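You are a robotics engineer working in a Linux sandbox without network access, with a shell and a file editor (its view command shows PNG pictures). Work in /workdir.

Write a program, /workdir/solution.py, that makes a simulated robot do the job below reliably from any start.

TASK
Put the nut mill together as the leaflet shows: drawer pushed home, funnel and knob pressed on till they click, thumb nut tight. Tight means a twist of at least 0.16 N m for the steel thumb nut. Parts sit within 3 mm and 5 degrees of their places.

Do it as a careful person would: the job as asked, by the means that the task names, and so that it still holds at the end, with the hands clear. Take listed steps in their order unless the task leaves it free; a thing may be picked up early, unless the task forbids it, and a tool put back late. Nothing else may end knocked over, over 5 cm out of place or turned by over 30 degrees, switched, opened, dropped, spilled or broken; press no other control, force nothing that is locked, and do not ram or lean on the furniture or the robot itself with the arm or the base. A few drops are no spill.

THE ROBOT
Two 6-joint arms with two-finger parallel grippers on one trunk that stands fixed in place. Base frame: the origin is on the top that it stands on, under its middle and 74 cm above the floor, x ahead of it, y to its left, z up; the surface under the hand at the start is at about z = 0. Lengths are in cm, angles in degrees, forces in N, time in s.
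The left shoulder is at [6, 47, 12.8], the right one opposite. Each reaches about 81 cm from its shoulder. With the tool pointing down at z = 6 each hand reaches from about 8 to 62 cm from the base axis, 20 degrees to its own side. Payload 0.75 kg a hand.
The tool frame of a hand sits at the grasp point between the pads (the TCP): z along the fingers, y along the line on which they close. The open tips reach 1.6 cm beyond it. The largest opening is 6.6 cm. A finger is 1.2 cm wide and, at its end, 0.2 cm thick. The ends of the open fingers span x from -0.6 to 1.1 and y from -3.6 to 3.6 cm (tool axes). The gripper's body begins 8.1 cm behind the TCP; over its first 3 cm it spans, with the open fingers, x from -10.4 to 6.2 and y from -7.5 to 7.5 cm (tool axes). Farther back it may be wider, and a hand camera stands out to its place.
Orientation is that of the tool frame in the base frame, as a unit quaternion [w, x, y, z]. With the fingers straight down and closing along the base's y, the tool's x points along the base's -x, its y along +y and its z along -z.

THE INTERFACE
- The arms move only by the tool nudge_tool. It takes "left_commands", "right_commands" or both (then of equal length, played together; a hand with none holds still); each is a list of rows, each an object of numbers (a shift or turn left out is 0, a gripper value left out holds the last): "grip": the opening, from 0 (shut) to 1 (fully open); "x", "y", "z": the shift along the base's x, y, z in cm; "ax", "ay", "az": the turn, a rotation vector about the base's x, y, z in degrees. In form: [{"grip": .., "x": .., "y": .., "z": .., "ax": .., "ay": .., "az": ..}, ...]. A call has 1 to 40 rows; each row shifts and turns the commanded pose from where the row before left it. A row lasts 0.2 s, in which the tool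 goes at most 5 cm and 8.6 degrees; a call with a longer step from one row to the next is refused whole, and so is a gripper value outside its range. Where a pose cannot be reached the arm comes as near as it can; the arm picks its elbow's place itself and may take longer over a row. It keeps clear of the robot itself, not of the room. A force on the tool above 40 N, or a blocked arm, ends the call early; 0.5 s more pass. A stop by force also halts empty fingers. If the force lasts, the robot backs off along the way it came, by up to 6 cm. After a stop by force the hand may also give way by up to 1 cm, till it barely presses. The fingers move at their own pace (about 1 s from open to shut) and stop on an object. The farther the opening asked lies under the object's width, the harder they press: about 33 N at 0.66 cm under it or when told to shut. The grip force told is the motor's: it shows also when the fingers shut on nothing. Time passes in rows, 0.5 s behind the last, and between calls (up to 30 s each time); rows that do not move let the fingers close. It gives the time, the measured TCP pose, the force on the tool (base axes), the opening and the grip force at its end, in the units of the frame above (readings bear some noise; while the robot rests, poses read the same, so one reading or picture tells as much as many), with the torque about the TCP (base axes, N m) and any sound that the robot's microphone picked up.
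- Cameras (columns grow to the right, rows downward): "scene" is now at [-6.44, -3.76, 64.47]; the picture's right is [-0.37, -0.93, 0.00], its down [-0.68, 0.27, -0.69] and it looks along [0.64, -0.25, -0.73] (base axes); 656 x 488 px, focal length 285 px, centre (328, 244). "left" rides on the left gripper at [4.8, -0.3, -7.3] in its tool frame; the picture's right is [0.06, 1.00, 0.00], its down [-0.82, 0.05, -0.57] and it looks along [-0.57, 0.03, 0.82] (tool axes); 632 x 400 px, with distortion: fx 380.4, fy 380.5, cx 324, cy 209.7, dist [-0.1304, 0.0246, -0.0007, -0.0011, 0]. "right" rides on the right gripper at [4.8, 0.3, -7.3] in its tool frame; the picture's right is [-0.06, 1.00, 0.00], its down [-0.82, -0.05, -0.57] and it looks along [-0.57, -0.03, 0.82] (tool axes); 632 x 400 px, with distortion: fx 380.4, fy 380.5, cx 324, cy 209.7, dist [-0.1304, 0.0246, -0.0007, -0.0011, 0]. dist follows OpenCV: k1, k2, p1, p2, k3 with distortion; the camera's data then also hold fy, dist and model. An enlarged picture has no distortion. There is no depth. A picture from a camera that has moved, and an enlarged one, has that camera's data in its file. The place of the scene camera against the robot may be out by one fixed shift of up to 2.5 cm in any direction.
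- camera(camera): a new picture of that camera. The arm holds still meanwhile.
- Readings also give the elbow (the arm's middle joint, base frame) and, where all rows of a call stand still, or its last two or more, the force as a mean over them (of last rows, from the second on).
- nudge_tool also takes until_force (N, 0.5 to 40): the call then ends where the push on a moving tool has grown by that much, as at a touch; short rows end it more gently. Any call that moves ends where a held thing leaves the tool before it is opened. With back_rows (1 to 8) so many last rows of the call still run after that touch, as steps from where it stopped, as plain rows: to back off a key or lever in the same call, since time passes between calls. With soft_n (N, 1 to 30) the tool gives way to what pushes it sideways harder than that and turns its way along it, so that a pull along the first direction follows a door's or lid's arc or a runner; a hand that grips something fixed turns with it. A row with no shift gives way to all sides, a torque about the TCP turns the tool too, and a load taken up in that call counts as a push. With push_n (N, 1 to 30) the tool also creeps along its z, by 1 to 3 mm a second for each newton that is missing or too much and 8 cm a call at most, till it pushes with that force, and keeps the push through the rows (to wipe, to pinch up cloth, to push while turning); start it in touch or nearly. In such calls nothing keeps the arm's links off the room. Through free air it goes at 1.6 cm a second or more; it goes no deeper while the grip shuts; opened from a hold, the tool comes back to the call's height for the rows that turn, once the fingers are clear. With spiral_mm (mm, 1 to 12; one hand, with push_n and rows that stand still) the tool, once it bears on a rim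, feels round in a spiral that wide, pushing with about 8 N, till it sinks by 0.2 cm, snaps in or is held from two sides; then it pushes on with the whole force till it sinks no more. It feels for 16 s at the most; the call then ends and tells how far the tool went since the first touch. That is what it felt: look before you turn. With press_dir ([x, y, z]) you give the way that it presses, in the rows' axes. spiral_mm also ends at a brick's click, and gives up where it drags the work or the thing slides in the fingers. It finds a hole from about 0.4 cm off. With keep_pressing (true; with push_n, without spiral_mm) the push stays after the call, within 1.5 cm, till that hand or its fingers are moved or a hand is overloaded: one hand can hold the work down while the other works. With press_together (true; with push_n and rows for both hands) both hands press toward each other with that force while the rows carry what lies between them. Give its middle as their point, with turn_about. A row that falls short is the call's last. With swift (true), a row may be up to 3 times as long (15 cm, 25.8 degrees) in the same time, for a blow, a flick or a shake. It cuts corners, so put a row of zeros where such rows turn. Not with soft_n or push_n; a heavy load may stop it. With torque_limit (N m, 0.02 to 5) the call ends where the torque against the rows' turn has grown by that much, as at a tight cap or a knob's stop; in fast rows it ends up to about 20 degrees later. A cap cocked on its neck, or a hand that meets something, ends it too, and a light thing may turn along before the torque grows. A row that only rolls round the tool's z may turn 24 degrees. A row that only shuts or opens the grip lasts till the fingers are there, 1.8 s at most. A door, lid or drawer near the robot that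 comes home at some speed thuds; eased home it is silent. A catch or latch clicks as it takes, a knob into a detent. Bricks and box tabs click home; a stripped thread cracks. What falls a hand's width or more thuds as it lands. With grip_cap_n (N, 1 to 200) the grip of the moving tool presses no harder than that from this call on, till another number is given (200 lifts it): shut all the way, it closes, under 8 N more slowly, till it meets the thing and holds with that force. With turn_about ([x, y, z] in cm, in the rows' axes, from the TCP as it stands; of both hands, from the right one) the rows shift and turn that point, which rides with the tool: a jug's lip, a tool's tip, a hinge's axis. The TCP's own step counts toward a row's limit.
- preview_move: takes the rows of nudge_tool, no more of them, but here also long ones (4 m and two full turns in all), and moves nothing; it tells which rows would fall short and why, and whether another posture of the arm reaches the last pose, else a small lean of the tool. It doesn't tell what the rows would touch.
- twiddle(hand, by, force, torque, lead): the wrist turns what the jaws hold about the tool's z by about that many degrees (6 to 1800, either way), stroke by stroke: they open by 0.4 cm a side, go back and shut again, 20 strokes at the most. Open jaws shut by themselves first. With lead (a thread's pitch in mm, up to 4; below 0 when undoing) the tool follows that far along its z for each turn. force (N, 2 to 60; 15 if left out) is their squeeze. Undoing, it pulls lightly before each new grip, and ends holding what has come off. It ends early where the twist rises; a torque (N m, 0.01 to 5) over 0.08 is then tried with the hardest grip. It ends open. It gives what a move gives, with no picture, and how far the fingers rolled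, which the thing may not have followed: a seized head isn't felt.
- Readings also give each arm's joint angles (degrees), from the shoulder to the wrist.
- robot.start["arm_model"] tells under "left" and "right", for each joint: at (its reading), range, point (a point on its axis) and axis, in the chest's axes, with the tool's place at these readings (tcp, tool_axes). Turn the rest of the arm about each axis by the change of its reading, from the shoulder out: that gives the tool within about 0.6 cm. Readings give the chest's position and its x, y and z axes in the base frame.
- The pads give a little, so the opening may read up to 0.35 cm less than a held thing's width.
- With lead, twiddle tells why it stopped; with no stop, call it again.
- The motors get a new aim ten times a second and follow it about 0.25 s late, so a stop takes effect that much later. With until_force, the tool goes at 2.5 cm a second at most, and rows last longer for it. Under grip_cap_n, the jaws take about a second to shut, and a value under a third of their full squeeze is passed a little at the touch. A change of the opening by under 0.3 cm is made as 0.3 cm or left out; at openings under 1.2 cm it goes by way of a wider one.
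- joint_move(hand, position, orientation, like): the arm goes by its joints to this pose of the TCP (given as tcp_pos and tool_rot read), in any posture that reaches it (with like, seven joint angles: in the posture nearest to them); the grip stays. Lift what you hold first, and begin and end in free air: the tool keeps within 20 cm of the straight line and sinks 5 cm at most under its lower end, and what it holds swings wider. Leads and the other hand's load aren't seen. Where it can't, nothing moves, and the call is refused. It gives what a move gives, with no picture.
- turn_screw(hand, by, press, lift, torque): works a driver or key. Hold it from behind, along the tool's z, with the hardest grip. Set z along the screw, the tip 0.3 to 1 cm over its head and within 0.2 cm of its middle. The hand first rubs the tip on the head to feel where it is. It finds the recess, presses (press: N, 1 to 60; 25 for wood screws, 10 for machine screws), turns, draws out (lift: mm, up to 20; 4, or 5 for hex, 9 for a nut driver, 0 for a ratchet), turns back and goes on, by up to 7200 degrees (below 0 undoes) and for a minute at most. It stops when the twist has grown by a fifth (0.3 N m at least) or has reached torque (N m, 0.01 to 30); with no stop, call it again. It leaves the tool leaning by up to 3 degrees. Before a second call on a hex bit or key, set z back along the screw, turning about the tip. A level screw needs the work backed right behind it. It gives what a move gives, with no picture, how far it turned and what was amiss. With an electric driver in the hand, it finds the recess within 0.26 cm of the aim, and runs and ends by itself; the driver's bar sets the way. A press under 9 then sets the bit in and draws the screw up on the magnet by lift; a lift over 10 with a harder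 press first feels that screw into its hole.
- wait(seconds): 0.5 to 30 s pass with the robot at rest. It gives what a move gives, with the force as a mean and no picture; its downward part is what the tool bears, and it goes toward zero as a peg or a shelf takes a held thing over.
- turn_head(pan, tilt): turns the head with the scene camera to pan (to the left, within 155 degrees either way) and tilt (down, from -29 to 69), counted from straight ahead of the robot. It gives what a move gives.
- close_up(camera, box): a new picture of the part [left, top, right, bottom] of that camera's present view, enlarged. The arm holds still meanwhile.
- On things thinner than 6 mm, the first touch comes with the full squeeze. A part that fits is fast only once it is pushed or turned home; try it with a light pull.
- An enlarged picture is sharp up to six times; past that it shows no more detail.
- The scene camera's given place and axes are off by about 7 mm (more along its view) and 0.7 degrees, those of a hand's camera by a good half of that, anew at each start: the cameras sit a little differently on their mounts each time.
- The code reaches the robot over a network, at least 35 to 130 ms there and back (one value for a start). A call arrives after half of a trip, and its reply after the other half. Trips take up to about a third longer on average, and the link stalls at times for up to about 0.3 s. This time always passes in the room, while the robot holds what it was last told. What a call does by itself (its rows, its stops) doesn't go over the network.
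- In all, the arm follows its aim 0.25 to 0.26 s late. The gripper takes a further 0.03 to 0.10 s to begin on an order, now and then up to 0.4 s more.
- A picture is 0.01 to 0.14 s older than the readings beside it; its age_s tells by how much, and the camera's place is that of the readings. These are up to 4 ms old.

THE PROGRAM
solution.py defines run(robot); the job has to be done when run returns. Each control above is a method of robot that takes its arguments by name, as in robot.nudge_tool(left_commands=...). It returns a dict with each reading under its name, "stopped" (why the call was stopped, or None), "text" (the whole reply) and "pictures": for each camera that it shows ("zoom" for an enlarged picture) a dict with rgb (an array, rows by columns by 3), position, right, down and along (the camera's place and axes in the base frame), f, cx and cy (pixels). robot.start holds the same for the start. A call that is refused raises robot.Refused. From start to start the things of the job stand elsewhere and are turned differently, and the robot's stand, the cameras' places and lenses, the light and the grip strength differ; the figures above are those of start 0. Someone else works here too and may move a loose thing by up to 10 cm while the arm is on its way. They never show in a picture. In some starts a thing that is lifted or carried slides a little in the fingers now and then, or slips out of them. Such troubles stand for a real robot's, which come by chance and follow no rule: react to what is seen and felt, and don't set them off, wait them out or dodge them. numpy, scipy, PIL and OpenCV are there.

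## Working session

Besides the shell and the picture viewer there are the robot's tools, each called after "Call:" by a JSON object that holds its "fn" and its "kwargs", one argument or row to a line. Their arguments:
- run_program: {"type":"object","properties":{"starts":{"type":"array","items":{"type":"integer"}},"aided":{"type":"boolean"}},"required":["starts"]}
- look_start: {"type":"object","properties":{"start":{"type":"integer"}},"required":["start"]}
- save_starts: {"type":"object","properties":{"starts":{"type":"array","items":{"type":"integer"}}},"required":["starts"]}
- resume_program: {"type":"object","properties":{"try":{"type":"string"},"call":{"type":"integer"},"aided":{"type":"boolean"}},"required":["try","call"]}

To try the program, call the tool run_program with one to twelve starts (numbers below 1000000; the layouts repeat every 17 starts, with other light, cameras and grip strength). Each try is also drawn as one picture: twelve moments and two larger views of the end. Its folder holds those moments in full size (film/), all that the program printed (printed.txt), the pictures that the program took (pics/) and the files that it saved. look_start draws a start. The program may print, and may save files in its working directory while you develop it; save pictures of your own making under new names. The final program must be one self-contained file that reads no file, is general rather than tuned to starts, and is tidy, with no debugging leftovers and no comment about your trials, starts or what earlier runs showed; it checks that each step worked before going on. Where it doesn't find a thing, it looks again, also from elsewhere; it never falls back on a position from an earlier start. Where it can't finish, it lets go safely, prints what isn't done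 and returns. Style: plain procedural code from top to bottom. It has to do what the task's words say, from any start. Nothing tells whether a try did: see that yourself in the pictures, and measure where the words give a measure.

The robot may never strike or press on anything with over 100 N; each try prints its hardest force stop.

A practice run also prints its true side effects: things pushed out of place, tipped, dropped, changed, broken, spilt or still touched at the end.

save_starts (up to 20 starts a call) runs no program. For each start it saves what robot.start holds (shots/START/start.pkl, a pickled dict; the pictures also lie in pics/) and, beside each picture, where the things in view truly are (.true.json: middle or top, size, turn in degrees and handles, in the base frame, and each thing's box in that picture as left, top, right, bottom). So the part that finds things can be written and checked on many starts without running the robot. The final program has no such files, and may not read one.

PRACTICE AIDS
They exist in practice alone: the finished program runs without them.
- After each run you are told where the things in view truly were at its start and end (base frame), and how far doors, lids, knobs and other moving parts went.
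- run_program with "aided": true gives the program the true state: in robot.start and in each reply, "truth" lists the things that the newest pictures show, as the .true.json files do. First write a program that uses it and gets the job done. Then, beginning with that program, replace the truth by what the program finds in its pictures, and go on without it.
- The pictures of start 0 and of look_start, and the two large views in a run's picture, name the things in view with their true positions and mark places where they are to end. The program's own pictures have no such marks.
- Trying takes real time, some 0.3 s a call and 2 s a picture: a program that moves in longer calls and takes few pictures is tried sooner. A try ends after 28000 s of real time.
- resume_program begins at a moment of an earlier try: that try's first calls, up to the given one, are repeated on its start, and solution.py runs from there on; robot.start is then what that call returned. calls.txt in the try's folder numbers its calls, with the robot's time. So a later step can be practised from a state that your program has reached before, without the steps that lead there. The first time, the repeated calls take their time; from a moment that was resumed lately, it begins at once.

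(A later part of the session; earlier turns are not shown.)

```bash
cd /workdir; wc -l src/*; cat src/i_fit.py src/j_main.py
```

```text
    85 src/a_head.py
   191 src/b_solid.py
   147 src/c_view.py
   216 src/d_parts.py
   343 src/e_arm.py
   242 src/f_look.py
   368 src/g_find.py
   304 src/h_hold.py
   260 src/i_fit.py
   199 src/j_main.py
  2355 total


# ---------------------------------------------------------------- fitting the parts

NUT_TWIST, NUT_TWIST_LEAST = 0.36, 0.27
THREAD_PITCH = 0.125
PECKS = [[(0, 0, 0), (0, 0, 0)]] + [[(*moved(turn(z=angle), (radius, 0, 0))[:2], yaw)
                                     for angle, yaw in zip(range(first, 360, 90), (twist, -twist) * 2)]
                                    for radius, first, twist in ((0.09, 0, 1.5), (0.16, 45, 3), (0.24, 0, 0))]
SEAT_PLAY = {'drawer': [0.4, 0.15, 0.03, 0, 0, 1], 'ring': [0.08, 0.08, 0.3, 2, 2, 5],
             'cone': [0.05, 0.05, 0.3, 0.5, 0.5, 10], 'crank': [0.08, 0.08, 0.2, 1.5, 1.5, 10],
             'knob': [0.4, 0.4, 0.3, 2, 2, 0]}


def look_at_mill(job, name, least):
    """With the hands out of the way, see how far short of its place a part sits; None if it is not on the mill."""
    stand_back(job.right)
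    stand_back(job.left)
    view = mill_view(job)
    if not follow_mill(job, view, 7.0):
        raise Trouble('the mill is not where it was')
    if name == 'knob':
        view.blockers = things_in_sight(job, without='crank')
        refit_crank(job, view, job.place['crank'], [0.05, 0.05, 0.03, 0.5, 0.7, 10])
    view.blockers = things_in_sight(job, without=name)
    seat = nearest_seat(job, name, job.place.get(name, job.mill))
    if name == 'drawer':
        guesses = [seat @ shift(-out) for out in np.arange(0, 9.5, 0.5)]
    else:
        yaws = {'ring': (0, -30, 30, 60, 90, 120), 'cone': (0, -20, 20, 45), 'crank': (0, -8, 8)}.get(name, (0,))
        guesses = [seat @ shift(z=height) @ turn(z=yaw) @ (DROOP if name == 'crank' else np.eye(4))
                   for height in np.arange(0, ENTRY[name], 0.4) for yaw in yaws]
    play = SEAT_PLAY.get(name, [0.08, 0.08, 0.3, 2, 2, 0])
    fits = []
    for guess in guesses:
        fits.append(fit_shape([view], SHAPES[name], guess, play, (7, 4, 3)))
        if fits[-1].support > 0.85:
            break
    fit = best_fit(fits)
    if fit.support < least:
        return None
    job.place[name] = fit.pose
    return short_of_seat(job, name)


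def refit_crank(job, view, about, slack):
    """Measure the crank anew, as it turns freely and hangs a little."""
    crank = job.place['crank']
    fit = best_fit(fit_shape([view], SHAPES['crank'], crank, slack, (12, 8, 5, 3), about, crank @ turn(z=yaw))
                   for yaw in np.array([0, -0.6, 0.6, -1.2, 1.2]) * slack[5])
    if fit.support > 0.5:
        job.place['crank'] = fit.pose
    return fit


def aim_at_seat(arm):
    """Bring the held part over its way in, look at both it and the mill, and choose the seat."""
    job, name = arm.job, arm.held
    cost, seat = best_seat(arm, name, arm.grip, opening(arm), least=-0.5)
    if np.isinf(cost):
        put_down(arm)
        raise Trouble(f'the {name} cannot be fitted as it sits in the hand')
    travel(arm, carrying(arm, way_in(name, seat)[0]))
    measure_grip(arm)
    view = hand_view(arm)
    view.blockers.append((SHAPES[name], view.tool @ arm.grip))
    if name == 'knob':
        view.blockers += things_in_sight(job, without='crank')
        found = refit_crank(job, view, seat, [0.4, 0.4, 0.06, 0.5, 0.5, 3]).support > 0.5
    elif name == 'drawer':
        mill = job.mill
        found = follow_mill(job, mill_view(job), 3.0)
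        move_mill(job, job.mill if pose_gap(mill, job.mill) > 0.15 else mill)
    else:
        found = follow_mill(job, view, seat[2, 3] + GATE[name])
    if not found:
        raise Trouble('the mill is not where it was')
    return nearest_seat(job, name, seat)


def height_over(arm, seat):
    return (inverse(seat) @ tool(arm) @ arm.grip)[2, 3]


def peck(arm, line):
    """Try to lead the held part into its fit along the axis of this pose."""
    name, way = arm.held, -line[:3, 2]
    gate = GATE[name]
    if not advance(arm, carrying(arm, line @ shift(z=gate + 0.35)), way, 0.25):
        return False
    settle(arm, carrying(arm, line @ shift(z=gate + 0.3)), arm.grip[:3, 3], aside=0.07)
    advance(arm, carrying(arm, line @ shift(z=gate - 0.55)), way, 0.2, loose=0.04)
    if height_over(arm, line) > gate - 0.27:
        return False
    for yaw in (0, 3, -3, 6, -6) if name in ('ring', 'crank') else (0,):
        advance(arm, carrying(arm, way_in(name, line)[-1] @ turn(z=yaw)), way, 0.6 if gate > 1.5 else 0.25, loose=0.12,
                ease=0.0 if name == 'nut' else 0.6)
        if height_over(arm, line) < ENTERED[name]:
            return True
    return False


def lead_on(arm):
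    """Lead the held part down over the shaft, collar or pin, feeling about where it meets a rim."""
    name = arm.held
    for pecks in PECKS:
        seat = aim_at_seat(arm)
        glide(arm, carrying(arm, seat @ shift(z=ENTRY[name] + 1.3)))
        advance(arm, carrying(arm, seat @ shift(z=GATE[name] + 1.2)), -seat[:3, 2], 1.0)
        for x, y, yaw in pecks:
            if peck(arm, seat @ standing(x, y, yaw * bool(PERIOD[name]))):
                return
            glide(arm, shift(z=max(0.8, GATE[name] + 0.8 - height_over(arm, seat))) @ tool(arm), 0.5)
        glide(arm, shift(z=ENTRY[name] + 2 - height_over(arm, seat)) @ tool(arm), 1.0)
    put_down(arm)
    raise Trouble(f'the {name} does not go on')


def lead_drawer_in(arm):
    """Put the drawer's back end into the mill and slide it half way in."""
    for asides in ((0, 0.15, -0.15), (0, 0.3, -0.3)):
        seat = aim_at_seat(arm)
        way, (_, level, inside) = seat[:3, 0], way_in('drawer', seat)
        glide(arm, carrying(arm, level @ shift(-0.6, 0, 0.3)))
        for aside in asides:
            settle(arm, carrying(arm, level @ shift(0.9, aside, 0)), moved(arm.grip, (10, 0, 1)), aside=0.07, height=0.15)
            if advance(arm, carrying(arm, level @ shift(2.6, aside, 0)), way, 0.4):
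                advance(arm, carrying(arm, inside), way, 0.6, loose=0.05)
                return
            glide(arm, carrying(arm, level), step=0.4)
        glide(arm, carrying(arm, level @ shift(-1.4, 0, 2)))
    put_down(arm)
    raise Trouble('the drawer does not go into the mill')


def put_on(arm):
    """Put the held part on the mill and take the hand off it."""
    job, name = arm.job, arm.held
    job.clicks = 0
    if name == 'drawer':
        lead_drawer_in(arm)
        return let_go(arm, 4.5)
    lead_on(arm)
    if name == 'nut':
        roll_wrist(arm, 150, 10, torque_limit=0.15)
    let_go(arm, max(4.0, SHAFT_TOP + 2 - moved(tool(arm), (0, 0, TIP))[2]))


def push_pose(job, point, direction, width, yaws, tilts):
    """The best pose of the right hand that has its fingertips at a point and leans toward a direction."""
    arm, points = job.right, obstacles(job, without='drawer')
    poses = [shift(*point) @ turn(z=direction + yaw) @ turn(y=180 - tilt * np.cos(np.radians(yaw)))
             @ shift(-PAD_MIDDLE, 0, -TIP) for yaw in yaws for tilt in tilts]
    return min(poses, key=lambda pose: strain(arm, [pose @ shift(z=-1), pose @ shift(z=-HOVER)], width, points, -0.3))


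def push_drawer(arm, out):
    """Ease the drawer home with the fingertips on either side of its knob."""
    job, seat = arm.job, arm.job.mill @ SEATS['drawer']
    way = seat[:3, 0]
    home = push_pose(job, moved(seat, (-1.3, 0, 2.2)), heading(seat), 4.8, (0, 180), (35,))
    travel(arm, shift(z=4) @ shift(*-(out + 1.5) * way) @ home)
    set_opening(arm, 4.8)
    glide(arm, shift(*-(out + 1.5) * way) @ home)
    settle(arm, shift(*-(out + 0.8) * way) @ home, aside=0.15)
    advance(arm, shift(*-0.8 * way) @ home, way, 0.6, loose=0.1)
    advance(arm, shift(*0.7 * way) @ home, way, 0.2, loose=0.35)
    job.place['drawer'] = seat
    glide(arm, shift(*-2.5 * way) @ tool(arm))
    back_off(arm, 5)


def press_on(arm, name, stride):
    """Press the funnel by its inner shoulder, or the knob by its top, harder by `stride` till it clicks."""
    job = arm.job
    height, width, above = (3.35, 5.3, 11) if name == 'funnel' else (3.1, 0.6, 4)
    pose = push_pose(job, moved(turned_seats(job, name)[0], (0, 0, height)), 0, width, range(0, 360, 15), (0,))
    travel(arm, shift(z=above) @ pose)
    set_opening(arm, width)
    glide(arm, shift(z=2) @ pose)
    settle(arm, shift(z=1.4) @ pose, aside=0.1, height=0.2, tries=5)
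    advance(arm, shift(z=-1) @ pose, DOWN, 0.3, loose=0.1, ease=0.0)
    for _ in range(int(4 / stride)):
        deeper = shift(z=tool(arm)[2, 3] - pose[2, 3] - stride) @ pose
        if job.clicks or not glide(arm, deeper, may_stop=True):
            break
    glide(arm, shift(z=above + 2) @ pose)


def roll_wrist(arm, angle, step, **options):
    """Turn only the last joint, to this angle; False if the twist rose on the way."""
    start = angles_now(arm)
    rolls = np.linspace(start[5], angle, 2 + int(abs(angle - start[5]) / step))[1:]
    return play_rows(arm, [np.r_[start[:5], roll] for roll in rolls], may_stop=True, **options)


def over_nut(arm, yaw, height):
    return standing(*arm.job.mill[:2, 3], yaw, height + 0.3 + TIP) @ turn(x=180)


def regrip_nut(arm, height, roll, squeeze):
    """Open, wind the wrist back and take the nut anew, with the tool's axis on the shaft."""
    set_opening(arm, 4.0)
    roll_wrist(arm, roll, 22)
    settle(arm, over_nut(arm, heading(tool(arm)), height), aside=0.09, tries=6)
    set_opening(arm, 0.0, grip_cap_n=squeeze)
    if not 2.5 < opening(arm) < 3.3:
        raise Trouble('the nut is not between the fingers')


def twist_till_tight(arm):
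    """Turn on in small steps; True once the twist has reached its mark, False if the nut just runs."""
    twist = most = 0.0
    for _ in range(20):
        roll_wrist(arm, angles_now(arm)[5] + 1.5, 2)
        last, twist = twist, arm.job.reply[arm.hand + '_moment'][2]
        most = max(most, min(last, twist))
        if most >= NUT_TWIST:
            break
    return most >= NUT_TWIST_LEAST


def tighten_nut(arm):
    """Run the nut down in long light strokes, then tighten it with the full grip."""
    job, lowest = arm.job, SEATS['nut'][2, 3]
    height = max(lowest, job.place['nut'][2, 3])
    yaw = min(range(0, 360, 20), key=lambda each: abs(angles_for(arm, over_nut(arm, each, height))[5] + 120))
    travel(arm, over_nut(arm, yaw, height + 4))
    set_opening(arm, FULL_OPENING)
    if not follow_mill(job, hand_view(arm), height):
        raise Trouble('the mill is not where it was')
    advance(arm, over_nut(arm, yaw, height + 0.2), DOWN, 1.0)
    for _ in range(12):
        regrip_nut(arm, height, -150, 15)
        if height > lowest + 0.6:
            glide(arm, shift(z=-0.4) @ tool(arm))
        running = roll_wrist(arm, 150, 10, torque_limit=0.1)
        height = max(lowest, height - THREAD_PITCH * (angles_now(arm)[5] + 150) / 360)
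        if not running:
            regrip_nut(arm, height, -30, 200)
            if twist_till_tight(arm):
                set_opening(arm, 4.2)
                return back_off(arm, 4)
    raise Trouble('the nut does not come tight')


def point_crank(job):
    """Turn the crank by its knob to point as the leaflet shows."""
    arm, knob = job.right, job.place['knob']
    miss = wrap(heading(job.mill @ SEATS['crank']) - heading(job.place['crank']))
    if abs(miss) > 1.3:
        points = obstacles(job)
        close_on(arm, 'knob', min(grasps('knob', True), key=lambda grasp: pick_strain(arm, knob, grasp, points)))
        start = tool(arm)
        for yaw in np.linspace(0, miss, 2 + int(abs(miss) / 6))[1:]:
            swing = job.mill @ turn(z=yaw) @ inverse(job.mill)
            glide(arm, swing @ start, step=0.4)
        settle(arm, swing @ start, aside=0.1, tries=5)
        job.place['crank'] = swing @ job.place['crank']
        let_go(arm, 4.0)


# ---------------------------------------------------------------- the job

NEARLY_HOME = {'drawer': 9.5, 'funnel': 0.9, 'nut': 1.1, 'knob': 0.8}


def rise(arm):
    """Get a hand out of whatever it was doing, and back to its side."""
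    job = arm.job
    if arm.held is not None and short_of_seat(job, arm.held, tool(arm) @ arm.grip) is not None:
        let_go(arm, 4.0)
    elif arm.held is None and pose_gap(tool(arm), pose_at(arm, REST)) > 2:
        if job.reply[arm.hand + '_grip_force'] > 2:
            set_opening(arm, opening(arm) + 1.2)
        back_off(arm, np.clip(24 - tool(arm)[2, 3], 0, 5))
    path, low = [angles_now(arm)], tool(arm)[2, 3]
    for height in (min(low + 4, 29), min(low + 8, 29), 29):
        path += joint_line(arm, path[-1], raised(arm, path[-1], height), 1.5)
    play_rows(arm, path)
    stand_back(arm)


def get_ready(job):
    """Find the mill and the things around it, and calibrate both arms and the scene camera on the mill."""
    for arm in (job.left, job.right):
        rise(arm)
    job.place = {}
    find_mill(job)
    survey(job, parts=False)
    calibrate_arm(job.right, 9)
    stand_back(job.right)
    align_scene_camera(job)
    survey(job)
    try:
        calibrate_arm(job.left, 6)
    except Trouble as trouble:
        print(f'Going on with one hand: {trouble}.')
        job.left.sightings = []
    search(job, list(SEATS))


def in_drawers_way(job, name):
    x, y, z = moved(inverse(job.mill) @ job.place[name], POINTS[name]).T
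    return np.any((z > 1.1) & (-23 - z / 2 < x) & (x < -5) & (np.abs(y) < 6.5 + z / 4))


def shut_in_later(job, name):
    """Whether a part lies near the mill, where those that go on before it will keep the right hand from it."""
    now, order = job.place, list(SEATS)
    if np.linalg.norm((now[name] - job.mill)[:2, 3]) > 20:
        return False
    job.place = now | {other: job.mill @ SEATS[other] for other in order[:order.index(name)]}
    barred = fitting_grasp(job, name, now[name]) is None
    job.place = now
    return barred


def clear_the_way(job, name):
    """Move the loose parts that this one would run into, and those that the growing mill would shut in."""
    for other in SEATS:
        if other != name and other not in job.fitted:
            if name == 'funnel' and other not in job.place:
                search(job, [other])
            if other in job.place and name == 'drawer' and in_drawers_way(job, other):
                if not relay(job, other):
                    raise Trouble(f'the {other} lies in the way of the drawer')
            elif other in job.place and shut_in_later(job, other):
                relay(job, other)


def make_room(job, name):
    """Move the nearest loose part that may keep the hands from this one; False if there is none to move."""
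    tree = KDTree(moved(job.place[name], POINTS[name]))
    gaps = {other: tree.query(moved(pose, POINTS[other]))[0].min() - POINTS[other][:, 2].max()
            for other, pose in job.place.items() if other != name and other not in job.fitted}
    return any(relay(job, other) for other in sorted(gaps, key=gaps.get) if gaps[other] < 3)


def fetch(job, name):
    """Get a part into the right hand, in a hold in which it can be fitted."""
    if name not in job.place and not search(job, [name]):
        job.mirages.clear()
        raise Trouble(f'the {name} cannot be found')
    clear_the_way(job, name)
    for _ in range(5):
        grasp = fitting_grasp(job, name, job.place[name])
        if grasp is not None:
            take(job.right, name, grasp)
            job.right.fitting = True
            return
        if not relay(job, name) and not make_room(job, name):
            job.mirages[name].append(job.place.pop(name)[:2, 3])
            break
    raise Trouble(f'the {name} is out of reach')


def finish(job, name, short):
    """Push, press or screw home a part that is on the mill; how far short of its place it then is."""
    arm = job.right
    if name == 'drawer':
        push_drawer(arm, short)
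    elif name == 'nut':
        tighten_nut(arm)
    elif name in ('funnel', 'knob') and not job.clicks:
        for stride in (0.3, 0.8, 1.3):
            press_on(arm, name, stride)
            if job.clicks:
                break
        else:
            job.doubts.append(f'the {name} was not heard to click')
    elif name != 'knob':
        return short
    if name == 'knob':
        look_at_mill(job, name, 0.4)
        point_crank(job)
    return look_at_mill(job, name, 0.4)


def mount(job, name):
    """Bring a part to its place from wherever it is."""
    arm = job.right
    for hand in (job.left, arm):
        if hand.held is not None and not hand.fitting:
            put_down(hand)
    short = short_of_seat(job, name) if name in job.place else None
    if short is None or short > NEARLY_HOME.get(name, 0.3):
        if arm.held is None:
            fetch(job, name)
        put_on(arm)
        short = look_at_mill(job, name, 0.4)
    if short is not None and short <= NEARLY_HOME.get(name, 0.3):
        short = finish(job, name, short)
    if short is None or abs(short) > 0.3:
        raise Trouble(f'the {name} is not in its place')
    job.fitted.append(name)


def take_stock(job, name):
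    """After a mishap, get the hands clear and see where everything is."""
    job.upset = True
    for arm in (job.right, job.left):
        rise(arm)
        if arm.held is not None:
            measure_grip(arm)
    refind_mill(job)
    if job.right.held != name and look_at_mill(job, name, 0.65) is None:
        if name in job.place and short_of_seat(job, name) is not None:
            del job.place[name]
    survey(job)


def assemble(job):
    for _ in range(3):
        try:
            get_ready(job)
            break
        except MISHAPS as trouble:
            print(f'Looking again: {trouble}.')
    else:
        raise Trouble('the robot could not get its bearings')
    for name in SEATS:
        upset = False
        for _ in range(10):
            try:
                if upset:
                    take_stock(job, name)
                mount(job, name)
                break
            except MISHAPS as trouble:
                print(f'Trying again: {trouble}.')
                upset = not isinstance(trouble, Surprise)
        else:
            raise Trouble(f'the {name} could not be put in its place')


def leave_off(job):
    """Put down whatever is still held and take both hands away."""
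    for arm in (job.right, job.left):
        try:
            rise(arm)
            if arm.held is not None:
                put_down(arm)
                stand_back(arm)
        except MISHAPS as trouble:
            print(f'The {arm.hand} hand is not clear: {trouble}.')


def run(robot):
    job = SimpleNamespace(robot=robot, reply=robot.start, mill=shift(200), scene_fix=np.eye(4), overview=None,
                          place={}, fitted=[], clutter=ROBOT_POINTS, specks=ROBOT_POINTS, mirages=defaultdict(list),
                          margin=MARGINS[0], clicks=0, upset=False, doubts=[], dice=np.random.default_rng(0))
    job.left, job.right = make_arm(job, 'left'), make_arm(job, 'right')
    try:
        assemble(job)
    except Trouble as trouble:
        job.doubts.append(f'{trouble}; not fitted: ' + ', '.join(name for name in SEATS if name not in job.fitted))
        leave_off(job)
    print('Not done: ' + '; '.join(job.doubts) + '.' if job.doubts else 'The nut mill is assembled.')
```

```bash
cd /workdir; dev/sm.sh 046 | awk '/046_start73/,/046_start74/' | awk -F'[][]' '$2>840' | cut -c1-260; cat dev/sm.sh; ls runs/046_start73 | head -30
```

```text
[859] PRINT EXP dropped knob row 3 tool 25.06 -35.49 9.69
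[859] PRINT Trying again: dropped on purpose.
[868] OFF knob -1.21 0.99 1.64 84.83 7.93 -0.00
[868] PRINT EXP lies knob true [ 21.4 -34.1 1.6] tilt 126 | est (array([ 21.3, -34.1, 1.2]), 76)
      2 [961] nudge_tool TEXT stopped in row 2 (right hand): the force on the tool passed its limit at 40 N (the readings are from after the stop) ['stopped i
[992] nudge_tool TEXT stopped in row 2 (right hand): the force on the tool passed its limit at 49 N (the readings are from after the stop) ['stopped i
[1011] PRINT Trying again: the knob is not in its place.
      3 [1037] nudge_tool TEXT stopped in row 2 (right hand): the force on the tool passed its limit at 40 N (the readings are from after the stop) ['stopped 
[1084] PRINT Trying again: the knob is not in its place.
[1093] PRINT Trying again: the knob is not where it was.
      3 [1122] nudge_tool TEXT stopped in row 2 (right hand): the force on the tool passed its limit at 40 N (the readings are from after the stop) ['stopped 
[1171] PRINT Trying again: the knob is not in its place.
      5 [1180] PRINT Trying again: the knob is not where it was.
[1224] PRINT Not done: the knob was not heard to click; the knob was not heard to click; the knob was not heard to click; the knob could not be put in
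[1216] SEAT knob 1.22 sup 0.81 -0.06 0.03 1.64 -1.78 -2.76 80.55 true ('0.05 -0.20 0.29 -145.00', 4) o 211
#!/bin/bash
# short summary of runs: sm.sh RUN
for d in /workdir/runs/$1*; do echo "--- $(basename $d)"; grep -E "PRINT|ONMILL|OFF|MOVED|NOWAY|TEXT|Error|peck.*False" $d/log.txt | grep -vE "heard: snap'\]|torque grew|MOVED drawer.*3.7\].*3.7\]|MOVED bush.*7.2\]|TEXT stopped.*left the tool" | sed 's/  */ /g; s/the \(right\|left\) arm was stopped: stopped//; s/; the commanded pose is now the measured one//' | cut -c1-150 | uniq -f1 -c | sed 's/^ *1 //'; grep "SEAT knob" $d/log.txt | tail -1 | cut -c1-120; done
calls.pkl
calls.txt
film
film.png
job_bush_230.txt
job_cone_377.txt
job_cone_410.txt
job_crank_568.txt
job_crank_598.txt
job_drawer_154.txt
job_drawer_67.txt
job_drawer_96.txt
job_funnel_509.txt
job_knob_1017.txt
job_knob_1090.txt
job_knob_1101.txt
job_knob_1177.txt
job_knob_1188.txt
job_knob_1198.txt
job_knob_1208.txt
job_knob_1218.txt
job_knob_845.txt
job_knob_868.txt
job_nut_680.txt
job_nut_704.txt
job_ring_272.txt
job_ring_298.txt
job_washer_651.txt
log.txt
o001.jpg
```

```bash
cd /workdir; awk -F'[][]' '$2>=868 && $2<=1012' runs/046_start73/log.txt | cut -c1-220 | head -120; ls runs/046_start73/film
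```

```text
[868] spot scene 867 cpu 1 ['knob 0.80@868(22,-35)'] missing [] o 125
[868] OFF knob -1.21 0.99 1.64 84.83 7.93 -0.00
[868] clutter 2924 o 126
[868] PRINT EXP lies knob true [ 21.4 -34.1   1.6] tilt 126 | est (array([ 21.3, -34.1,   1.2]), 76)
[868] ===== knob t 1467.3 1684
[868] relay knob right 12.11 -9.19 -105 margin 0.6
[868] take right knob cost 0.25 [ 68.   0. 142. -29.  60. -34.]
[871] fit_near knob 0.65 218 -0.03 -0.09 -0.07 -0.97 o 127
[874]  settle True 1 0.01 0.07 0.13
[876]  advance True 2 0.09 -0.05 -0.02 F -1.60 2.10 3.20 
[876]  settle True 0 0.03 0.05 0.15
[879] grip knob w 2.55 0.79 228 -0.09 -0.00 0.04 -0.45 51.55 -2.11 o 128
[881] grip knob w 2.55 0.8 216 -0.00 -0.00 -0.00 0.01 -0.21 0.01 o 129
[885]  advance True 4 0.09 -0.02 -0.10 F 1.00 1.80 3.40 part z 1.65
[888]  advance True 3 0.01 -0.10 -0.13 F 0.40 -3.20 5.50 part z 0.61
[890] relay knob right 11.81 -9.11 165 margin 0.6
[890] take right knob cost 1.500000000002709 [ 87.  28.  93. -12.  76. -29.]
[893] fit_near knob 0.91 214 -0.28 -0.16 0.18 0.01 o 130
[896]  settle True 1 0.08 -0.01 -0.02
[898]  advance True 2 0.03 -0.03 -0.28 F -0.20 1.10 3.30 
[898]  settle True 0 -0.01 0.02 -0.10
[901] grip knob w 2.52 0.85 231 0.03 0.01 -0.22 0.34 -4.39 -0.11 o 131
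[903] grip knob w 2.52 0.76 228 0.00 0.00 -0.00 0.13 -0.37 -0.04 o 132
[907]  advance True 4 -0.02 -0.10 -0.17 F -0.20 -0.30 3.10 part z 0.92
[909]  advance True 2 -0.10 0.01 0.05 F -1.50 0.80 2.80 part z 0.14
[911] take right knob cost 0.0 [ 81.  16. 108.  -0.  55.  -7.]
[914] fit_near knob 0.97 169 0.21 0.18 -0.07 0.00 o 133
[917]  settle True 1 -0.12 -0.01 -0.07
[919]  advance True 2 0.05 -0.12 -0.32 F 0.00 -2.20 0.40 
[923]  settle True 4 0.02 0.01 0.04
[926] grip knob w 2.52 0.93 201 -0.01 0.01 -0.02 0.07 -0.34 0.00 o 134
[928] grip knob w 2.52 0.88 201 0.01 -0.00 -0.01 0.19 -0.00 0.00 o 135
[929] crank right 0.73 280 -0.02 -0.03 0.04 -0.20 2.42 0.30 o 136
[930]   g 0.01 0.14 0.12 z 19.84 F 8 5 3 w 2.52
[931]   g 0.04 -0.05 -0.11 z 19.46 F 8 6 3 w 2.52
[931]  advance True 1 0.04 -0.06 -0.16 F 8.40 6.50 3.20 part z 17.90
[932]   g -0.03 -0.09 -0.19 z 19.02 F 0 -0 1 w 2.52
[933]   g -0.10 -0.11 -0.09 z 18.68 F 2 2 4 w 2.52
[933]  advance True 2 -0.10 -0.11 -0.09 F 2.40 1.90 4.40 part z 17.12
[935]  settle True 2 0.01 0.02 -0.19
[936]   g -0.12 0.01 -0.05 z 18.28 F 1 1 2 w 2.52
[937]   g 0.00 -0.11 0.04 z 18.12 F 1 0 3 w 2.52
[938]   g 0.00 0.01 -0.10 z 17.82 F 1 0 3 w 2.52
[938]  advance True 3 -0.01 -0.03 -0.05 F 1.30 0.10 3.00 part z 16.26
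[939]   g -0.03 -0.02 -0.12 z 17.45 F 1 -0 4 w 2.52
[940]   g 0.03 -0.02 0.04 z 17.24 F 6 3 12 w 2.52
[940]  advance True 2 -0.02 -0.08 0.07 F 5.60 3.30 12.20 part z 15.68
[940] peck knob True 0.07
[944] mill scene True 0.95 865 0.00 0.00 -0.00 o 137
[944] crank scene 0.64 249 0.00 0.01 0.05 -0.21 2.27 2.08 o 138
[944] SEAT knob 0.75 sup 0.81 0.07 0.12 0.99 2.30 -0.89 -157.91 true ('0.16 0.10 0.29 -134.00', 4) o 139
[947]   g 0.15 0.12 0.23 z 20.97 F 1 1 3 w 0.62
[948]  settle True 1 0.01 0.01 -0.05
[949]   g -0.00 -0.00 -0.17 z 19.62 F 0 1 4 w 0.62
[950]   g -0.00 -0.01 -0.10 z 19.22 F 1 0 3 w 0.62
[951]   g 0.04 0.03 0.06 z 18.98 F -0 -2 5 w 0.62
[952]   g 0.03 0.02 0.26 z 18.94 F 1 1 10 w 0.62
[953]   g 0.08 0.01 0.19 z 18.83 F 2 0 16 w 0.6
[954]   g 0.02 -0.01 -0.01 z 18.82 F 4 0 15 w 0.6
[954]  advance False 6 0.16 0.04 1.08 F 3.90 0.40 15.30 
[955]   g 0.14 -0.10 0.25 z 18.77 F 5 3 18 w 0.62
[956]   g 0.09 -0.09 0.29 z 18.76 F -3 -3 15 w 0.6
[957]   g 0.11 -0.11 0.26 z 18.72 F -5 -6 18 w 0.6
[958]   g 0.12 -0.09 0.28 z 18.70 F -3 -6 21 w 0.6
[959]   g 0.16 0.05 0.29 z 18.69 F 2 -2 29 w 0.6
[960]   g 0.15 0.06 0.27 z 18.66 F 4 -0 33 w 0.57
[961] nudge_tool TEXT stopped in row 2 (right hand): the force on the tool passed its limit at 40 N (the readings are from after the stop); the commanded pose is now the measured one ['stopped in row 2 (right hand): the 
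[961]   g 0.12 0.05 0.46 z 18.82 F -2 -2 5 w 0.62
[962]   g -0.13 -0.04 -0.32 z 24.42 F -6 -6 -6 w 0.62
[965]   g 0.00 -0.03 0.06 z 20.80 F 8 7 4 w 0.62
[966]  settle True 1 0.04 -0.03 -0.08
[967]   g 0.01 -0.01 -0.03 z 19.73 F 8 6 4 w 0.62
[968]   g 0.06 0.04 0.12 z 19.55 F 7 4 4 w 0.62
[969]   g -0.05 -0.00 -0.14 z 19.11 F 4 2 4 w 0.62
[970]   g 0.11 0.07 0.11 z 18.92 F 5 2 11 w 0.62
[971]   g 0.10 -0.00 0.26 z 18.87 F 2 1 12 w 0.62
[972]   g 0.01 -0.03 -0.01 z 18.86 F 2 1 10 w 0.62
[972]  advance False 6 0.17 0.00 1.12 F 2.10 1.10 10.40 
[973]   g 0.23 0.03 0.72 z 18.78 F 4 1 22 w 0.6
[974]   g 0.23 0.03 0.71 z 18.69 F 4 1 30 w 0.6
[975]   g 0.20 0.03 0.76 z 18.65 F 1 -3 34 w 0.6
[976] nudge_tool TEXT stopped in row 2 (right hand): the force on the tool passed its limit at 40 N (the readings are from after the stop); the commanded pose is now the measured one ['stopped in row 2 (right hand): the 
[976]   g 0.20 -0.00 0.95 z 18.80 F -2 -1 6 w 0.62
[977]   g -0.10 -0.04 -0.33 z 24.41 F -6 -5 -5 w 0.62
[980]   g 0.07 0.00 0.04 z 20.78 F 4 4 3 w 0.62
[983]  settle True 3 -0.02 -0.01 -0.19
[984]   g -0.03 -0.02 0.20 z 19.85 F 9 6 4 w 0.62
[985]   g -0.02 0.06 -0.00 z 19.55 F 8 6 3 w 0.62
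[986]   g -0.03 -0.05 -0.00 z 19.25 F 8 6 3 w 0.62
[987]   g 0.01 0.08 0.01 z 18.96 F 8 4 7 w 0.62
[988]   g 0.04 0.00 0.25 z 18.90 F 7 4 11 w 0.62
[989]   g -0.00 -0.01 -0.01 z 18.89 F 5 3 10 w 0.62
[989]  advance False 6 -0.06 0.03 1.15 F 5.40 3.40 10.10 
[990]   g 0.17 -0.00 1.17 z 18.76 F -1 -0 21 w 0.6
[991]   g 0.37 -0.06 1.14 z 18.60 F -2 -4 34 w 0.6
[992] nudge_tool TEXT stopped in row 2 (right hand): the force on the tool passed its limit at 49 N (the readings are from after the stop); the commanded pose is now the measured one ['stopped in row 2 (right hand): the 
[992]   g 0.44 -0.04 1.50 z 18.80 F -3 -3 3 w 0.65
[993]   g -0.14 -0.07 -0.36 z 24.38 F -8 -6 -5 w 0.62
[995] mill scene True 0.95 864 -0.00 0.00 0.01 o 140
[995] crank scene 0.68 242 0.02 0.03 0.06 -0.10 2.22 7.16 o 141
[995] SEAT knob 1.23 sup 1.0 0.05 1.05 1.48 2.22 -0.87 -152.84 true ('0.09 0.80 0.29 -133.00', 4) o 142
[998] fit_near knob 0.99 177 0.21 0.30 -1.01 0.00 o 143
[1000]  settle True 0 0.04 0.04 0.21
[1003]  advance True 3 -0.02 0.02 0.06 F 0.30 1.20 3.50 
[1004]  settle True 1 0.02 0.01 -0.10
[1007]  settle True 0 -0.03 -0.03 -0.02
[1011] mill scene True 0.95 867 -0.00 -0.00 -0.00 o 144
[1011] crank scene 0.66 243 0.02 0.00 0.05 0.10 1.98 -0.50 o 145
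[1011] SEAT knob 0.84 sup 0.7 0.08 -0.09 1.12 2.82 -0.28 -160.47 true ('0.15 -0.30 0.29 -140.00', 4) o 146
[1011] PRINT Trying again: the knob is not in its place.
00_0s.png
01_82s.png
02_164s.png
03_294s.png
04_537s.png
05_718s.png
06_936s.png
07_1222s.png
08_1629s.png
09_1776s.png
10_1904s.png
11_1959s.png
```

```bash
cd /workdir; cat src/a_head.py src/e_arm.py
```

```text
"""Assemble the nut mill: drawer, bush, ring, cone, funnel, crank, washer, thumb nut, knob.

Lengths are in cm and poses are 4x4 matrices. Every part is described by a small
solid model whose edges are fitted to the pictures.
"""
import itertools
from collections import defaultdict
from types import SimpleNamespace

import cv2
import numpy as np
from scipy import ndimage
from scipy.optimize import least_squares
from scipy.spatial import KDTree
from scipy.spatial.transform import Rotation


# ---------------------------------------------------------------- geometry

def frame(at=(0, 0, 0), rot=None):
    pose = np.eye(4)
    pose[:3, 3] = at
    if rot is not None:
        pose[:3, :3] = rot
    return pose


def shift(x=0.0, y=0.0, z=0.0):
    return frame((x, y, z))


def turn(x=0.0, y=0.0, z=0.0):
    """The pose that turns by this rotation vector, in degrees."""
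    return frame(rot=cv2.Rodrigues(np.radians([float(x), float(y), float(z)]))[0])


def motion(step):
    """Six numbers (shift, rotation vector in degrees) as a pose."""
    return shift(*step[:3]) @ turn(*step[3:])


def numbers(pose):
    return np.r_[pose[:3, 3], Rotation.from_matrix(pose[:3, :3]).as_rotvec(degrees=True)]


def inverse(pose):
    return frame(-pose[:3, :3].T @ pose[:3, 3], pose[:3, :3].T)


def moved(pose, points):
    return np.asarray(points, float) @ pose[:3, :3].T + pose[:3, 3]


def unit(vectors):
    return vectors / (np.linalg.norm(vectors, axis=-1, keepdims=True) + 1e-12)


def dot(a, b):
    return np.einsum('...i,...i', a, b)


def wrap(angle, period=360.0):
    return (angle + period / 2) % period - period / 2


def turn_about(point, x=0.0, y=0.0, z=0.0):
    return shift(*point) @ turn(x, y, z) @ shift(*-point)


def heading(pose):
    return np.degrees(np.arctan2(pose[1, 0], pose[0, 0]))


def lean(pose):
    return np.degrees(np.arccos(np.clip(pose[2, 2], -1, 1)))


def pose_gap(one, other):
    """The distance between two poses, with ten degrees counted as a centimetre."""
    return np.linalg.norm(numbers(inverse(one) @ other) * [1, 1, 1, 0.1, 0.1, 0.1])


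def standing(x, y, yaw=0.0, z=0.0):
    return shift(x, y, z) @ turn(z=yaw)



# ---------------------------------------------------------------- the arms
# Angles are waist, shoulder, elbow, forearm roll, wrist pitch and wrist roll. The motors' readings
# are off by arm.offsets, which is measured on the mill; all poses here are the true ones.

UPPER_ARM, ELBOW_OFFSET, FOREARM, HAND = 30.0, 5.955, 30.0, 19.97
JOINT_LOW = np.array([-120, -98, 31, -100, 15, -166])
JOINT_HIGH = np.array([120, 66, 172, 100, 121, 166])
JOINT_PLAY = np.array([0.14, 0.4, 0.18, 0.1, 0.12, 0.1])
REST = np.array([0.0, -18, 88, 0, 108, 0])
HAND_LIMIT, ELBOW_LIMIT = 59.8, 52.0
WELL_BENT = 42.0  # an elbow that is nearly straight may snap through and lock
ROBOT = [lathe([(0, 0), (6.5, 0), (6.5, 1), (4, 3), (0, 3)], step=1.5),
         lathe([(0, 0), (2.5, 0), (2.5, 40), (0, 40)], step=1.5, place=turn(y=-13))] + [
    solid for y in (-47, 47) for solid in (
        lathe([(0, 0), (10.8, 0), (10.8, 2), (0, 2)], step=1.5, place=shift(6, y)),
        lathe([(0, 2), (7.5, 2), (7.5, 9), (5.5, 15), (0, 15)], step=1.5, place=shift(6, y)),
        block((-15, 0), (y - 6, y + 6), (0, 7), step=1.5))]
ROBOT_POINTS = surface_points(ROBOT, 1.5)


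class Trouble(Exception):
    """A step did not go as it should."""


class Surprise(Trouble):
    """A closer look calls for a new plan; nothing has been touched."""


MISHAPS = (Trouble, ValueError, LookupError)  # a picture that shows too little can also make a computation fail


def pose_of(reply, hand):
    w, x, y, z = reply[hand + '_tool_rot']
    return frame(reply[hand + '_tcp_pos'], Rotation.from_quat([x, y, z, w]).as_matrix())


def make_arm(job, hand):
    start = job.robot.start
    lens = make_view(start['pictures'][hand])
    mount = inverse(pose_of(start, hand)) @ lens.pose
    return SimpleNamespace(job=job, hand=hand, lens=lens, base=np.eye(4),
                           shoulder=np.array([6, 47 if hand == 'left' else -47, 12.82]),
                           offsets=np.zeros(6), lead=np.zeros(6), given_mount=mount, mount=mount,
                           sightings=[], finger_fit=None, finger_score=0.0, held=None, grip=None, grasp=None,
                           taken_from=None, fitting=False, failed=[])


def other_arm(arm):
    return arm.job.left if arm is arm.job.right else arm.job.right


def links(arm, angles):
    """The frames of the forearm (at the elbow) and of the tool, by the motors' reckoning."""
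    waist, shoulder, elbow, twist, pitch, roll = angles
    forearm = shift(*arm.shoulder) @ turn(z=waist) @ turn(y=shoulder) @ shift(ELBOW_OFFSET, 0, UPPER_ARM) @ turn(y=elbow)
    return forearm, forearm @ shift(z=FOREARM) @ turn(z=twist) @ turn(y=pitch) @ turn(z=roll) @ shift(z=HAND)


def link_angles(arm, pose, slack=0.01):
    """The joint angles for a tool pose; toward one that is too far the arm is stretched but for some slack."""
    x, y, z = pose[:3, 3] - HAND * pose[:3, 2] - arm.shoulder
    out, upper = np.hypot(x, y), np.hypot(UPPER_ARM, ELBOW_OFFSET)
    span = np.clip(np.hypot(out, z), 2.0, upper + FOREARM - slack)
    rise = np.arctan2(out, z) - np.arccos((upper ** 2 + span ** 2 - FOREARM ** 2) / (2 * upper * span))
    bend = np.pi - np.arccos((upper ** 2 + FOREARM ** 2 - span ** 2) / (2 * upper * FOREARM))
    waist, crook = np.degrees(np.arctan2(y, x)), np.arctan2(ELBOW_OFFSET, UPPER_ARM)
    wrist = (turn(z=waist) @ turn(y=np.degrees(rise + bend)))[:3, :3].T @ pose[:3, :3]
    return np.r_[waist, np.degrees([rise - crook, bend + crook, np.arctan2(wrist[1, 2], wrist[0, 2]),
                                    np.arccos(np.clip(wrist[2, 2], -1, 1)), np.arctan2(wrist[2, 1], -wrist[2, 0])])]


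def angles_for(arm, pose):
    return link_angles(arm, inverse(arm.base) @ pose, 0.75) - arm.offsets


def pose_at(arm, angles):
    return arm.base @ links(arm, angles + arm.offsets)[1]


def angles_now(arm):
    return link_angles(arm, pose_of(arm.job.reply, arm.hand))


def tool(arm):
    return pose_at(arm, angles_now(arm))


def opening(arm):
    return arm.job.reply[arm.hand + '_gripper_width']


def overreach(arm, angles):
    """How far a joint is beyond its range, or the elbow too far out to the side."""
    return max(0.0, *(JOINT_LOW - angles), *(angles - JOINT_HIGH), abs(links(arm, angles)[0][1, 3]) - ELBOW_LIMIT)


def borne(angles):
    """The aims at which the soft joints bear the arm's weight at these angles."""
    upper, fore, hand = np.sin(np.radians([angles[1] + 11, angles[1:3].sum(), angles[[1, 2, 4]].sum()]))
    return angles - [0, 1.23 * upper + 0.34 * fore, 0.58 * fore + 0.09 * hand, 0, 0.15 * hand, 0]


def play_rows(arm, path, may_stop=False, **options):
    """Move on from where the arm is through these joint angles, one row each.

    A joint only follows once its aim leads it by its play, so the aim jumps where a joint turns round.
    """
    lead, last = arm.lead, angles_now(arm)
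    aims = [borne(last) + lead]
    for angles in path:
        moving = np.abs(angles - last) > 0.04
        lead, last = np.where(moving, np.sign(angles - last) * JOINT_PLAY, lead), np.where(moving, angles, last)
        aims.append(borne(angles) + lead)
    poses = [links(arm, angles)[1] for angles in aims + aims[-1:]]
    rows = [dict(zip(('x', 'y', 'z', 'ax', 'ay', 'az'),
                     map(float, np.r_[new[:3, 3] - old[:3, 3], numbers(new @ inverse(old))[3:]])))
            for old, new in zip(poses, poses[1:])]
    for first in range(0, len(rows), 40):
        call(arm.job, 'nudge_tool', **{arm.hand + '_commands': rows[first:first + 40]}, **options)
        if arm.job.reply['stopped']:
            arm.lead = np.zeros(6)
            if 'left the tool' in arm.job.reply['stopped']:
                arm.held = None
            elif may_stop:
                return False
            raise Trouble(f"the {arm.hand} arm was stopped: {arm.job.reply['stopped']}")
    arm.lead = np.clip(lead + path[-1] - angles_now(arm), -JOINT_PLAY, JOINT_PLAY)
    return True


def call(job, control, **arguments):
    """Use a control and keep its readings, and whether it was heard to click."""
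    try:
        reply = getattr(job.robot, control)(**arguments)
    except job.robot.Refused as refusal:
        raise Trouble(f'{control} was refused: {refusal}') from None
    job.reply = {**job.reply, **reply}
    heard = ' '.join(line for line in reply['text'].splitlines() if line.startswith('heard'))
    job.clicks += 'click' in heard or 'snap' in heard
    return reply


def set_opening(arm, width, **options):
    call(arm.job, 'nudge_tool', **{arm.hand + '_commands': [{'grip': float(np.clip(width / FULL_OPENING, 0, 1))}]},
         **options)


def between(start, goal, share):
    """The pose part of the way along the straight line."""
    rotation = turn(*share * numbers(goal @ inverse(start))[3:])[:3, :3] @ start[:3, :3]
    return frame(start[:3, 3] + share * (goal[:3, 3] - start[:3, 3]), rotation)


def glide(arm, goal, step=1.5, **options):
    """Go along the straight line to a pose, `step` a row."""
    start = tool(arm)
    count = 1 + int(max(np.linalg.norm(goal[:3, 3] - start[:3, 3]) / step,
                        np.linalg.norm(numbers(goal @ inverse(start))[3:]) / 5))
    path = [angles_for(arm, between(start, goal, (i + 1) / count)) for i in range(count)]
    return play_rows(arm, path, **options)


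def settle(arm, goal, point=(0, 0, TIP), aside=0.05, height=0.2, tries=16):
    """Work against the joints' friction till this point of the tool is where the goal has it."""
    aim = moved(tool(arm), point)
    for left in range(tries, -1, -1):
        now, angles = tool(arm), angles_now(arm)
        miss = moved(goal, point) - moved(now, point)
        sideways, turned = np.hypot(*miss[:2]), np.linalg.norm(numbers(goal @ inverse(now))[3:])
        if abs(miss[2]) < height and turned < 1.0 and sideways < max(aside, 0.2):
            if sideways < aside:
                return True
            wrist = moved(now, (0, 0, -HAND))
            lever = moved(now, point) - wrist
            swing = turn_about(wrist, *np.degrees(np.cross(lever, miss * [1, 1, 0]) / dot(lever, lever)))
            step = angles_for(arm, swing @ now) - angles
        else:
            step = angles_for(arm, goal) - angles
        if not left or np.linalg.norm(aim - moved(now, point)) > 1.3:
            break
        angles += np.clip(step, -2, 2)
        aim += moved(pose_at(arm, angles), point) - moved(now, point)
        play_rows(arm, [angles])
    return False


def force(arm):
    return np.array(arm.job.reply[arm.hand + '_wrist_force'])


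def advance(arm, goal, way, step, loose=0.0, ease=0.6):
    """Step along `way` to a pose, within `loose` of the line; False where something holds the tool back.

    The joints are soft, so how far the tool falls behind is a measure of its push: some 15 N a centimetre.
    Of that push the share `ease` is taken off again at a stop.
    """
    behind = 0.0
    for _ in range(80):
        now = tool(arm)
        left = (goal - now)[:3, 3] @ way
        if left < 0.08:
            return True
        on_line, stride = shift(*-left * way) @ goal, min(step, left + 0.05)
        share = max(0.0, 1 - loose / (pose_gap(now, on_line) + 1e-6))
        glide(arm, shift(*stride * way) @ between(now, on_line, share), 0.5)
        behind = max(0.0, behind + stride - (tool(arm) - now)[:3, 3] @ way)
        push = -force(arm) @ way
        if behind + 0.05 * push > 0.85 and (push > 8 or behind > 1.4):
            break
    glide(arm, shift(*-ease * behind * way) @ tool(arm))
    return False


# ---------------------------------------------------------------- keeping clear of things

FOREARM_HULL = np.array([[(-3.5, 3.5, -4, 4, 0), (-3.5, 3.5, -4, 4, FOREARM)]], float)


def obstacles(job, without=None):
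    clouds = [moved(pose, POINTS[name])
              for name, pose in job.place.items() if name != without]
    return np.vstack(clouds + [moved(job.mill, MILL_POINTS), job.clutter])


def hull_distance(hulls, points):
    """The least distance from the points to the hulls; below zero if one lies inside."""
    if not len(points):
        return np.inf
    back, front = hulls[:, :1], hulls[:, 1:]
    share = np.clip((points[:, 2] - back[..., 4]) / (front[..., 4] - back[..., 4]), 0, 1)
    x0, x1, y0, y1 = np.moveaxis(back[..., :4] + share[..., None] * (front - back)[..., :4], -1, 0)
    x, y, z = points.T
    gaps = np.stack([np.maximum(x0 - x, x - x1), np.maximum(y0 - y, y - y1),
                     np.maximum(back[..., 4] - z, z - front[..., 4])])
    return np.min(np.linalg.norm(np.maximum(gaps, 0), axis=0) + np.minimum(gaps.max(0), 0))


def loaded_hulls(arm):
    """The hand's hulls as it is now, with boxes round the pieces of what it holds."""
    hulls = list(hand_hulls(opening(arm), arm.job.margin))
    if arm.held is not None:
        cloud = moved(arm.grip, POINTS[arm.held])
        cells = np.floor((cloud - cloud.min(0)) / 4) @ [1, 10, 100]
        for piece in (cloud[cells == cell] for cell in np.unique(cells)):
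            (x0, y0, z0), (x1, y1, z1) = piece.min(0) - 0.1, piece.max(0) + 0.1
            hulls.append([(x0, x1, y0, y1, z0), (x0, x1, y0, y1, z1)])
    return np.array(hulls)


def clearance(arm, angles, hulls, points, low=False, leeway=0.0):
    """How far hand and forearm keep from the points, the room's sides and, unless working low, the table."""
    if overreach(arm, angles) > leeway:
        return -np.inf
    forearm, pose = (arm.base @ each for each in links(arm, angles + arm.offsets))
    corners = moved(pose, hulls[..., [[0, 2, 4], [0, 3, 4], [1, 2, 4], [1, 3, 4]]].reshape(-1, 3))
    if low and corners[:, 2].min() < -0.05:
        return -np.inf
    local = moved(inverse(pose), points)
    near = (np.abs(local[:, :2]).max(1) < 16) & (local[:, 2] < hulls[..., 4].max() + 4)
    high = points[:, 2] > min(forearm[2, 3], pose[2, 3] - HAND * pose[2, 2]) - 8
    return min(4.0, 4.0 if low else corners[:, 2].min(), HAND_LIMIT - np.abs(corners[:, 1]).max(),
               hull_distance(hulls, local[near]), hull_distance(FOREARM_HULL, moved(inverse(forearm), points[high])))


def raised(arm, angles, height):
    """Joint angles that take the tool up to this height, as nearly as the arm can."""
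    pose = pose_at(arm, angles)
    pose = shift(z=max(0.0, height - pose[2, 3])) @ pose
    inward = unit((arm.shoulder - pose[:3, 3]) * [1, 1, 0])
    for _ in range(30):
        higher = angles_for(arm, pose)
        if higher[2] < WELL_BENT:
            pose = shift(*inward) @ pose
        elif abs(links(arm, higher)[0][1, 3]) > ELBOW_LIMIT - 0.3:
            pose = shift(*-inward) @ pose
        else:
            break
    higher[5] = angles[5] + wrap(higher[5] - angles[5])
    return np.clip(higher, JOINT_LOW, JOINT_HIGH)


def joint_line(arm, start, goal, step=3.0, swing=6.2):
    """Rows from one set of joint angles to another, slow at both ends."""
    poses = [links(arm, each)[1] for each in np.linspace(start, goal, 9)]
    pace = max(max(np.linalg.norm(b[:3, 3] - a[:3, 3]) / step, np.linalg.norm(numbers(inverse(a) @ b)[3:]) / swing)
               for a, b in zip(poses, poses[1:]))
    steps = np.r_[0.4, np.ones(int(8 * pace)), 0.6, 0.25]
    return list(start + np.outer(np.cumsum(steps) / steps.sum(), goal - start))


def path_is_clear(arm, path, hulls, points, margin):
    """Whether the rows keep a margin from things, or near their ends as much as those do."""
    ends = [angles_now(arm), path[-1]]
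    leeway = overreach(arm, ends[0]) + 0.3
    rooms = [max(clearance(arm, end, hulls, points, leeway=leeway), -1.0) - 0.3 for end in ends]
    for angles in path:
        away = [pose_gap(pose_at(arm, end), pose_at(arm, angles)) for end in ends]
        need = min(margin, *(room + 0.2 * max(0.0, gone - 4) for room, gone in zip(rooms, away)))
        if away[0] > 2 and clearance(arm, angles, hulls, points, leeway=leeway) < need:
            return False
    return True


def clear_path(arm, goal):
    """A clear path to these joint angles, direct if it can be, else over the top of things; or None."""
    start, hulls, points = angles_now(arm), loaded_hulls(arm), obstacles(arm.job)
    routes = [[]]
    for height in (12, 18, 24, 29, 34):
        up, down = raised(arm, start, height), raised(arm, goal, height)
        routes += [[up], [down], [up, down]]
    routes += [[up, np.r_[up[0], REST[1:]], np.r_[down[0], REST[1:]], down]]
    for margin, step in ((3.0, 3.0), (1.2, 1.5), (0.2, 1.0)):
        for route in routes:
            stops = [start, *route, goal]
            path = [row for a, b in zip(stops, stops[1:]) if np.abs(b - a).max() > 0.01
                    for row in joint_line(arm, a, b, step)] + [goal]
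            if path_is_clear(arm, path, hulls, points, margin):
                return path
    return None


def plan_path(arm, goal):
    path = clear_path(arm, goal)
    if path is None:
        raise Trouble(f'the {arm.hand} arm has no clear way')
    return path


def travel(arm, goal, **options):
    """Go by a clear path to a pose."""
    play_rows(arm, plan_path(arm, angles_for(arm, goal)), **options)


def stand_back(arm):
    """Take the arm to its own side, out of the scene camera's sight."""
    hulls, points = loaded_hulls(arm), obstacles(arm.job)
    inward = -np.sign(arm.shoulder[1])
    rests = [REST + (inward * waist, 0, 0, 0, 0, roll) for waist in (0, 12) for roll in (0, 90, -90)]
    rest = max(rests, key=lambda angles: clearance(arm, angles, hulls, points))
    if np.abs(angles_now(arm) - rest)[:5].max() > 3:
        play_rows(arm, plan_path(arm, rest))
```

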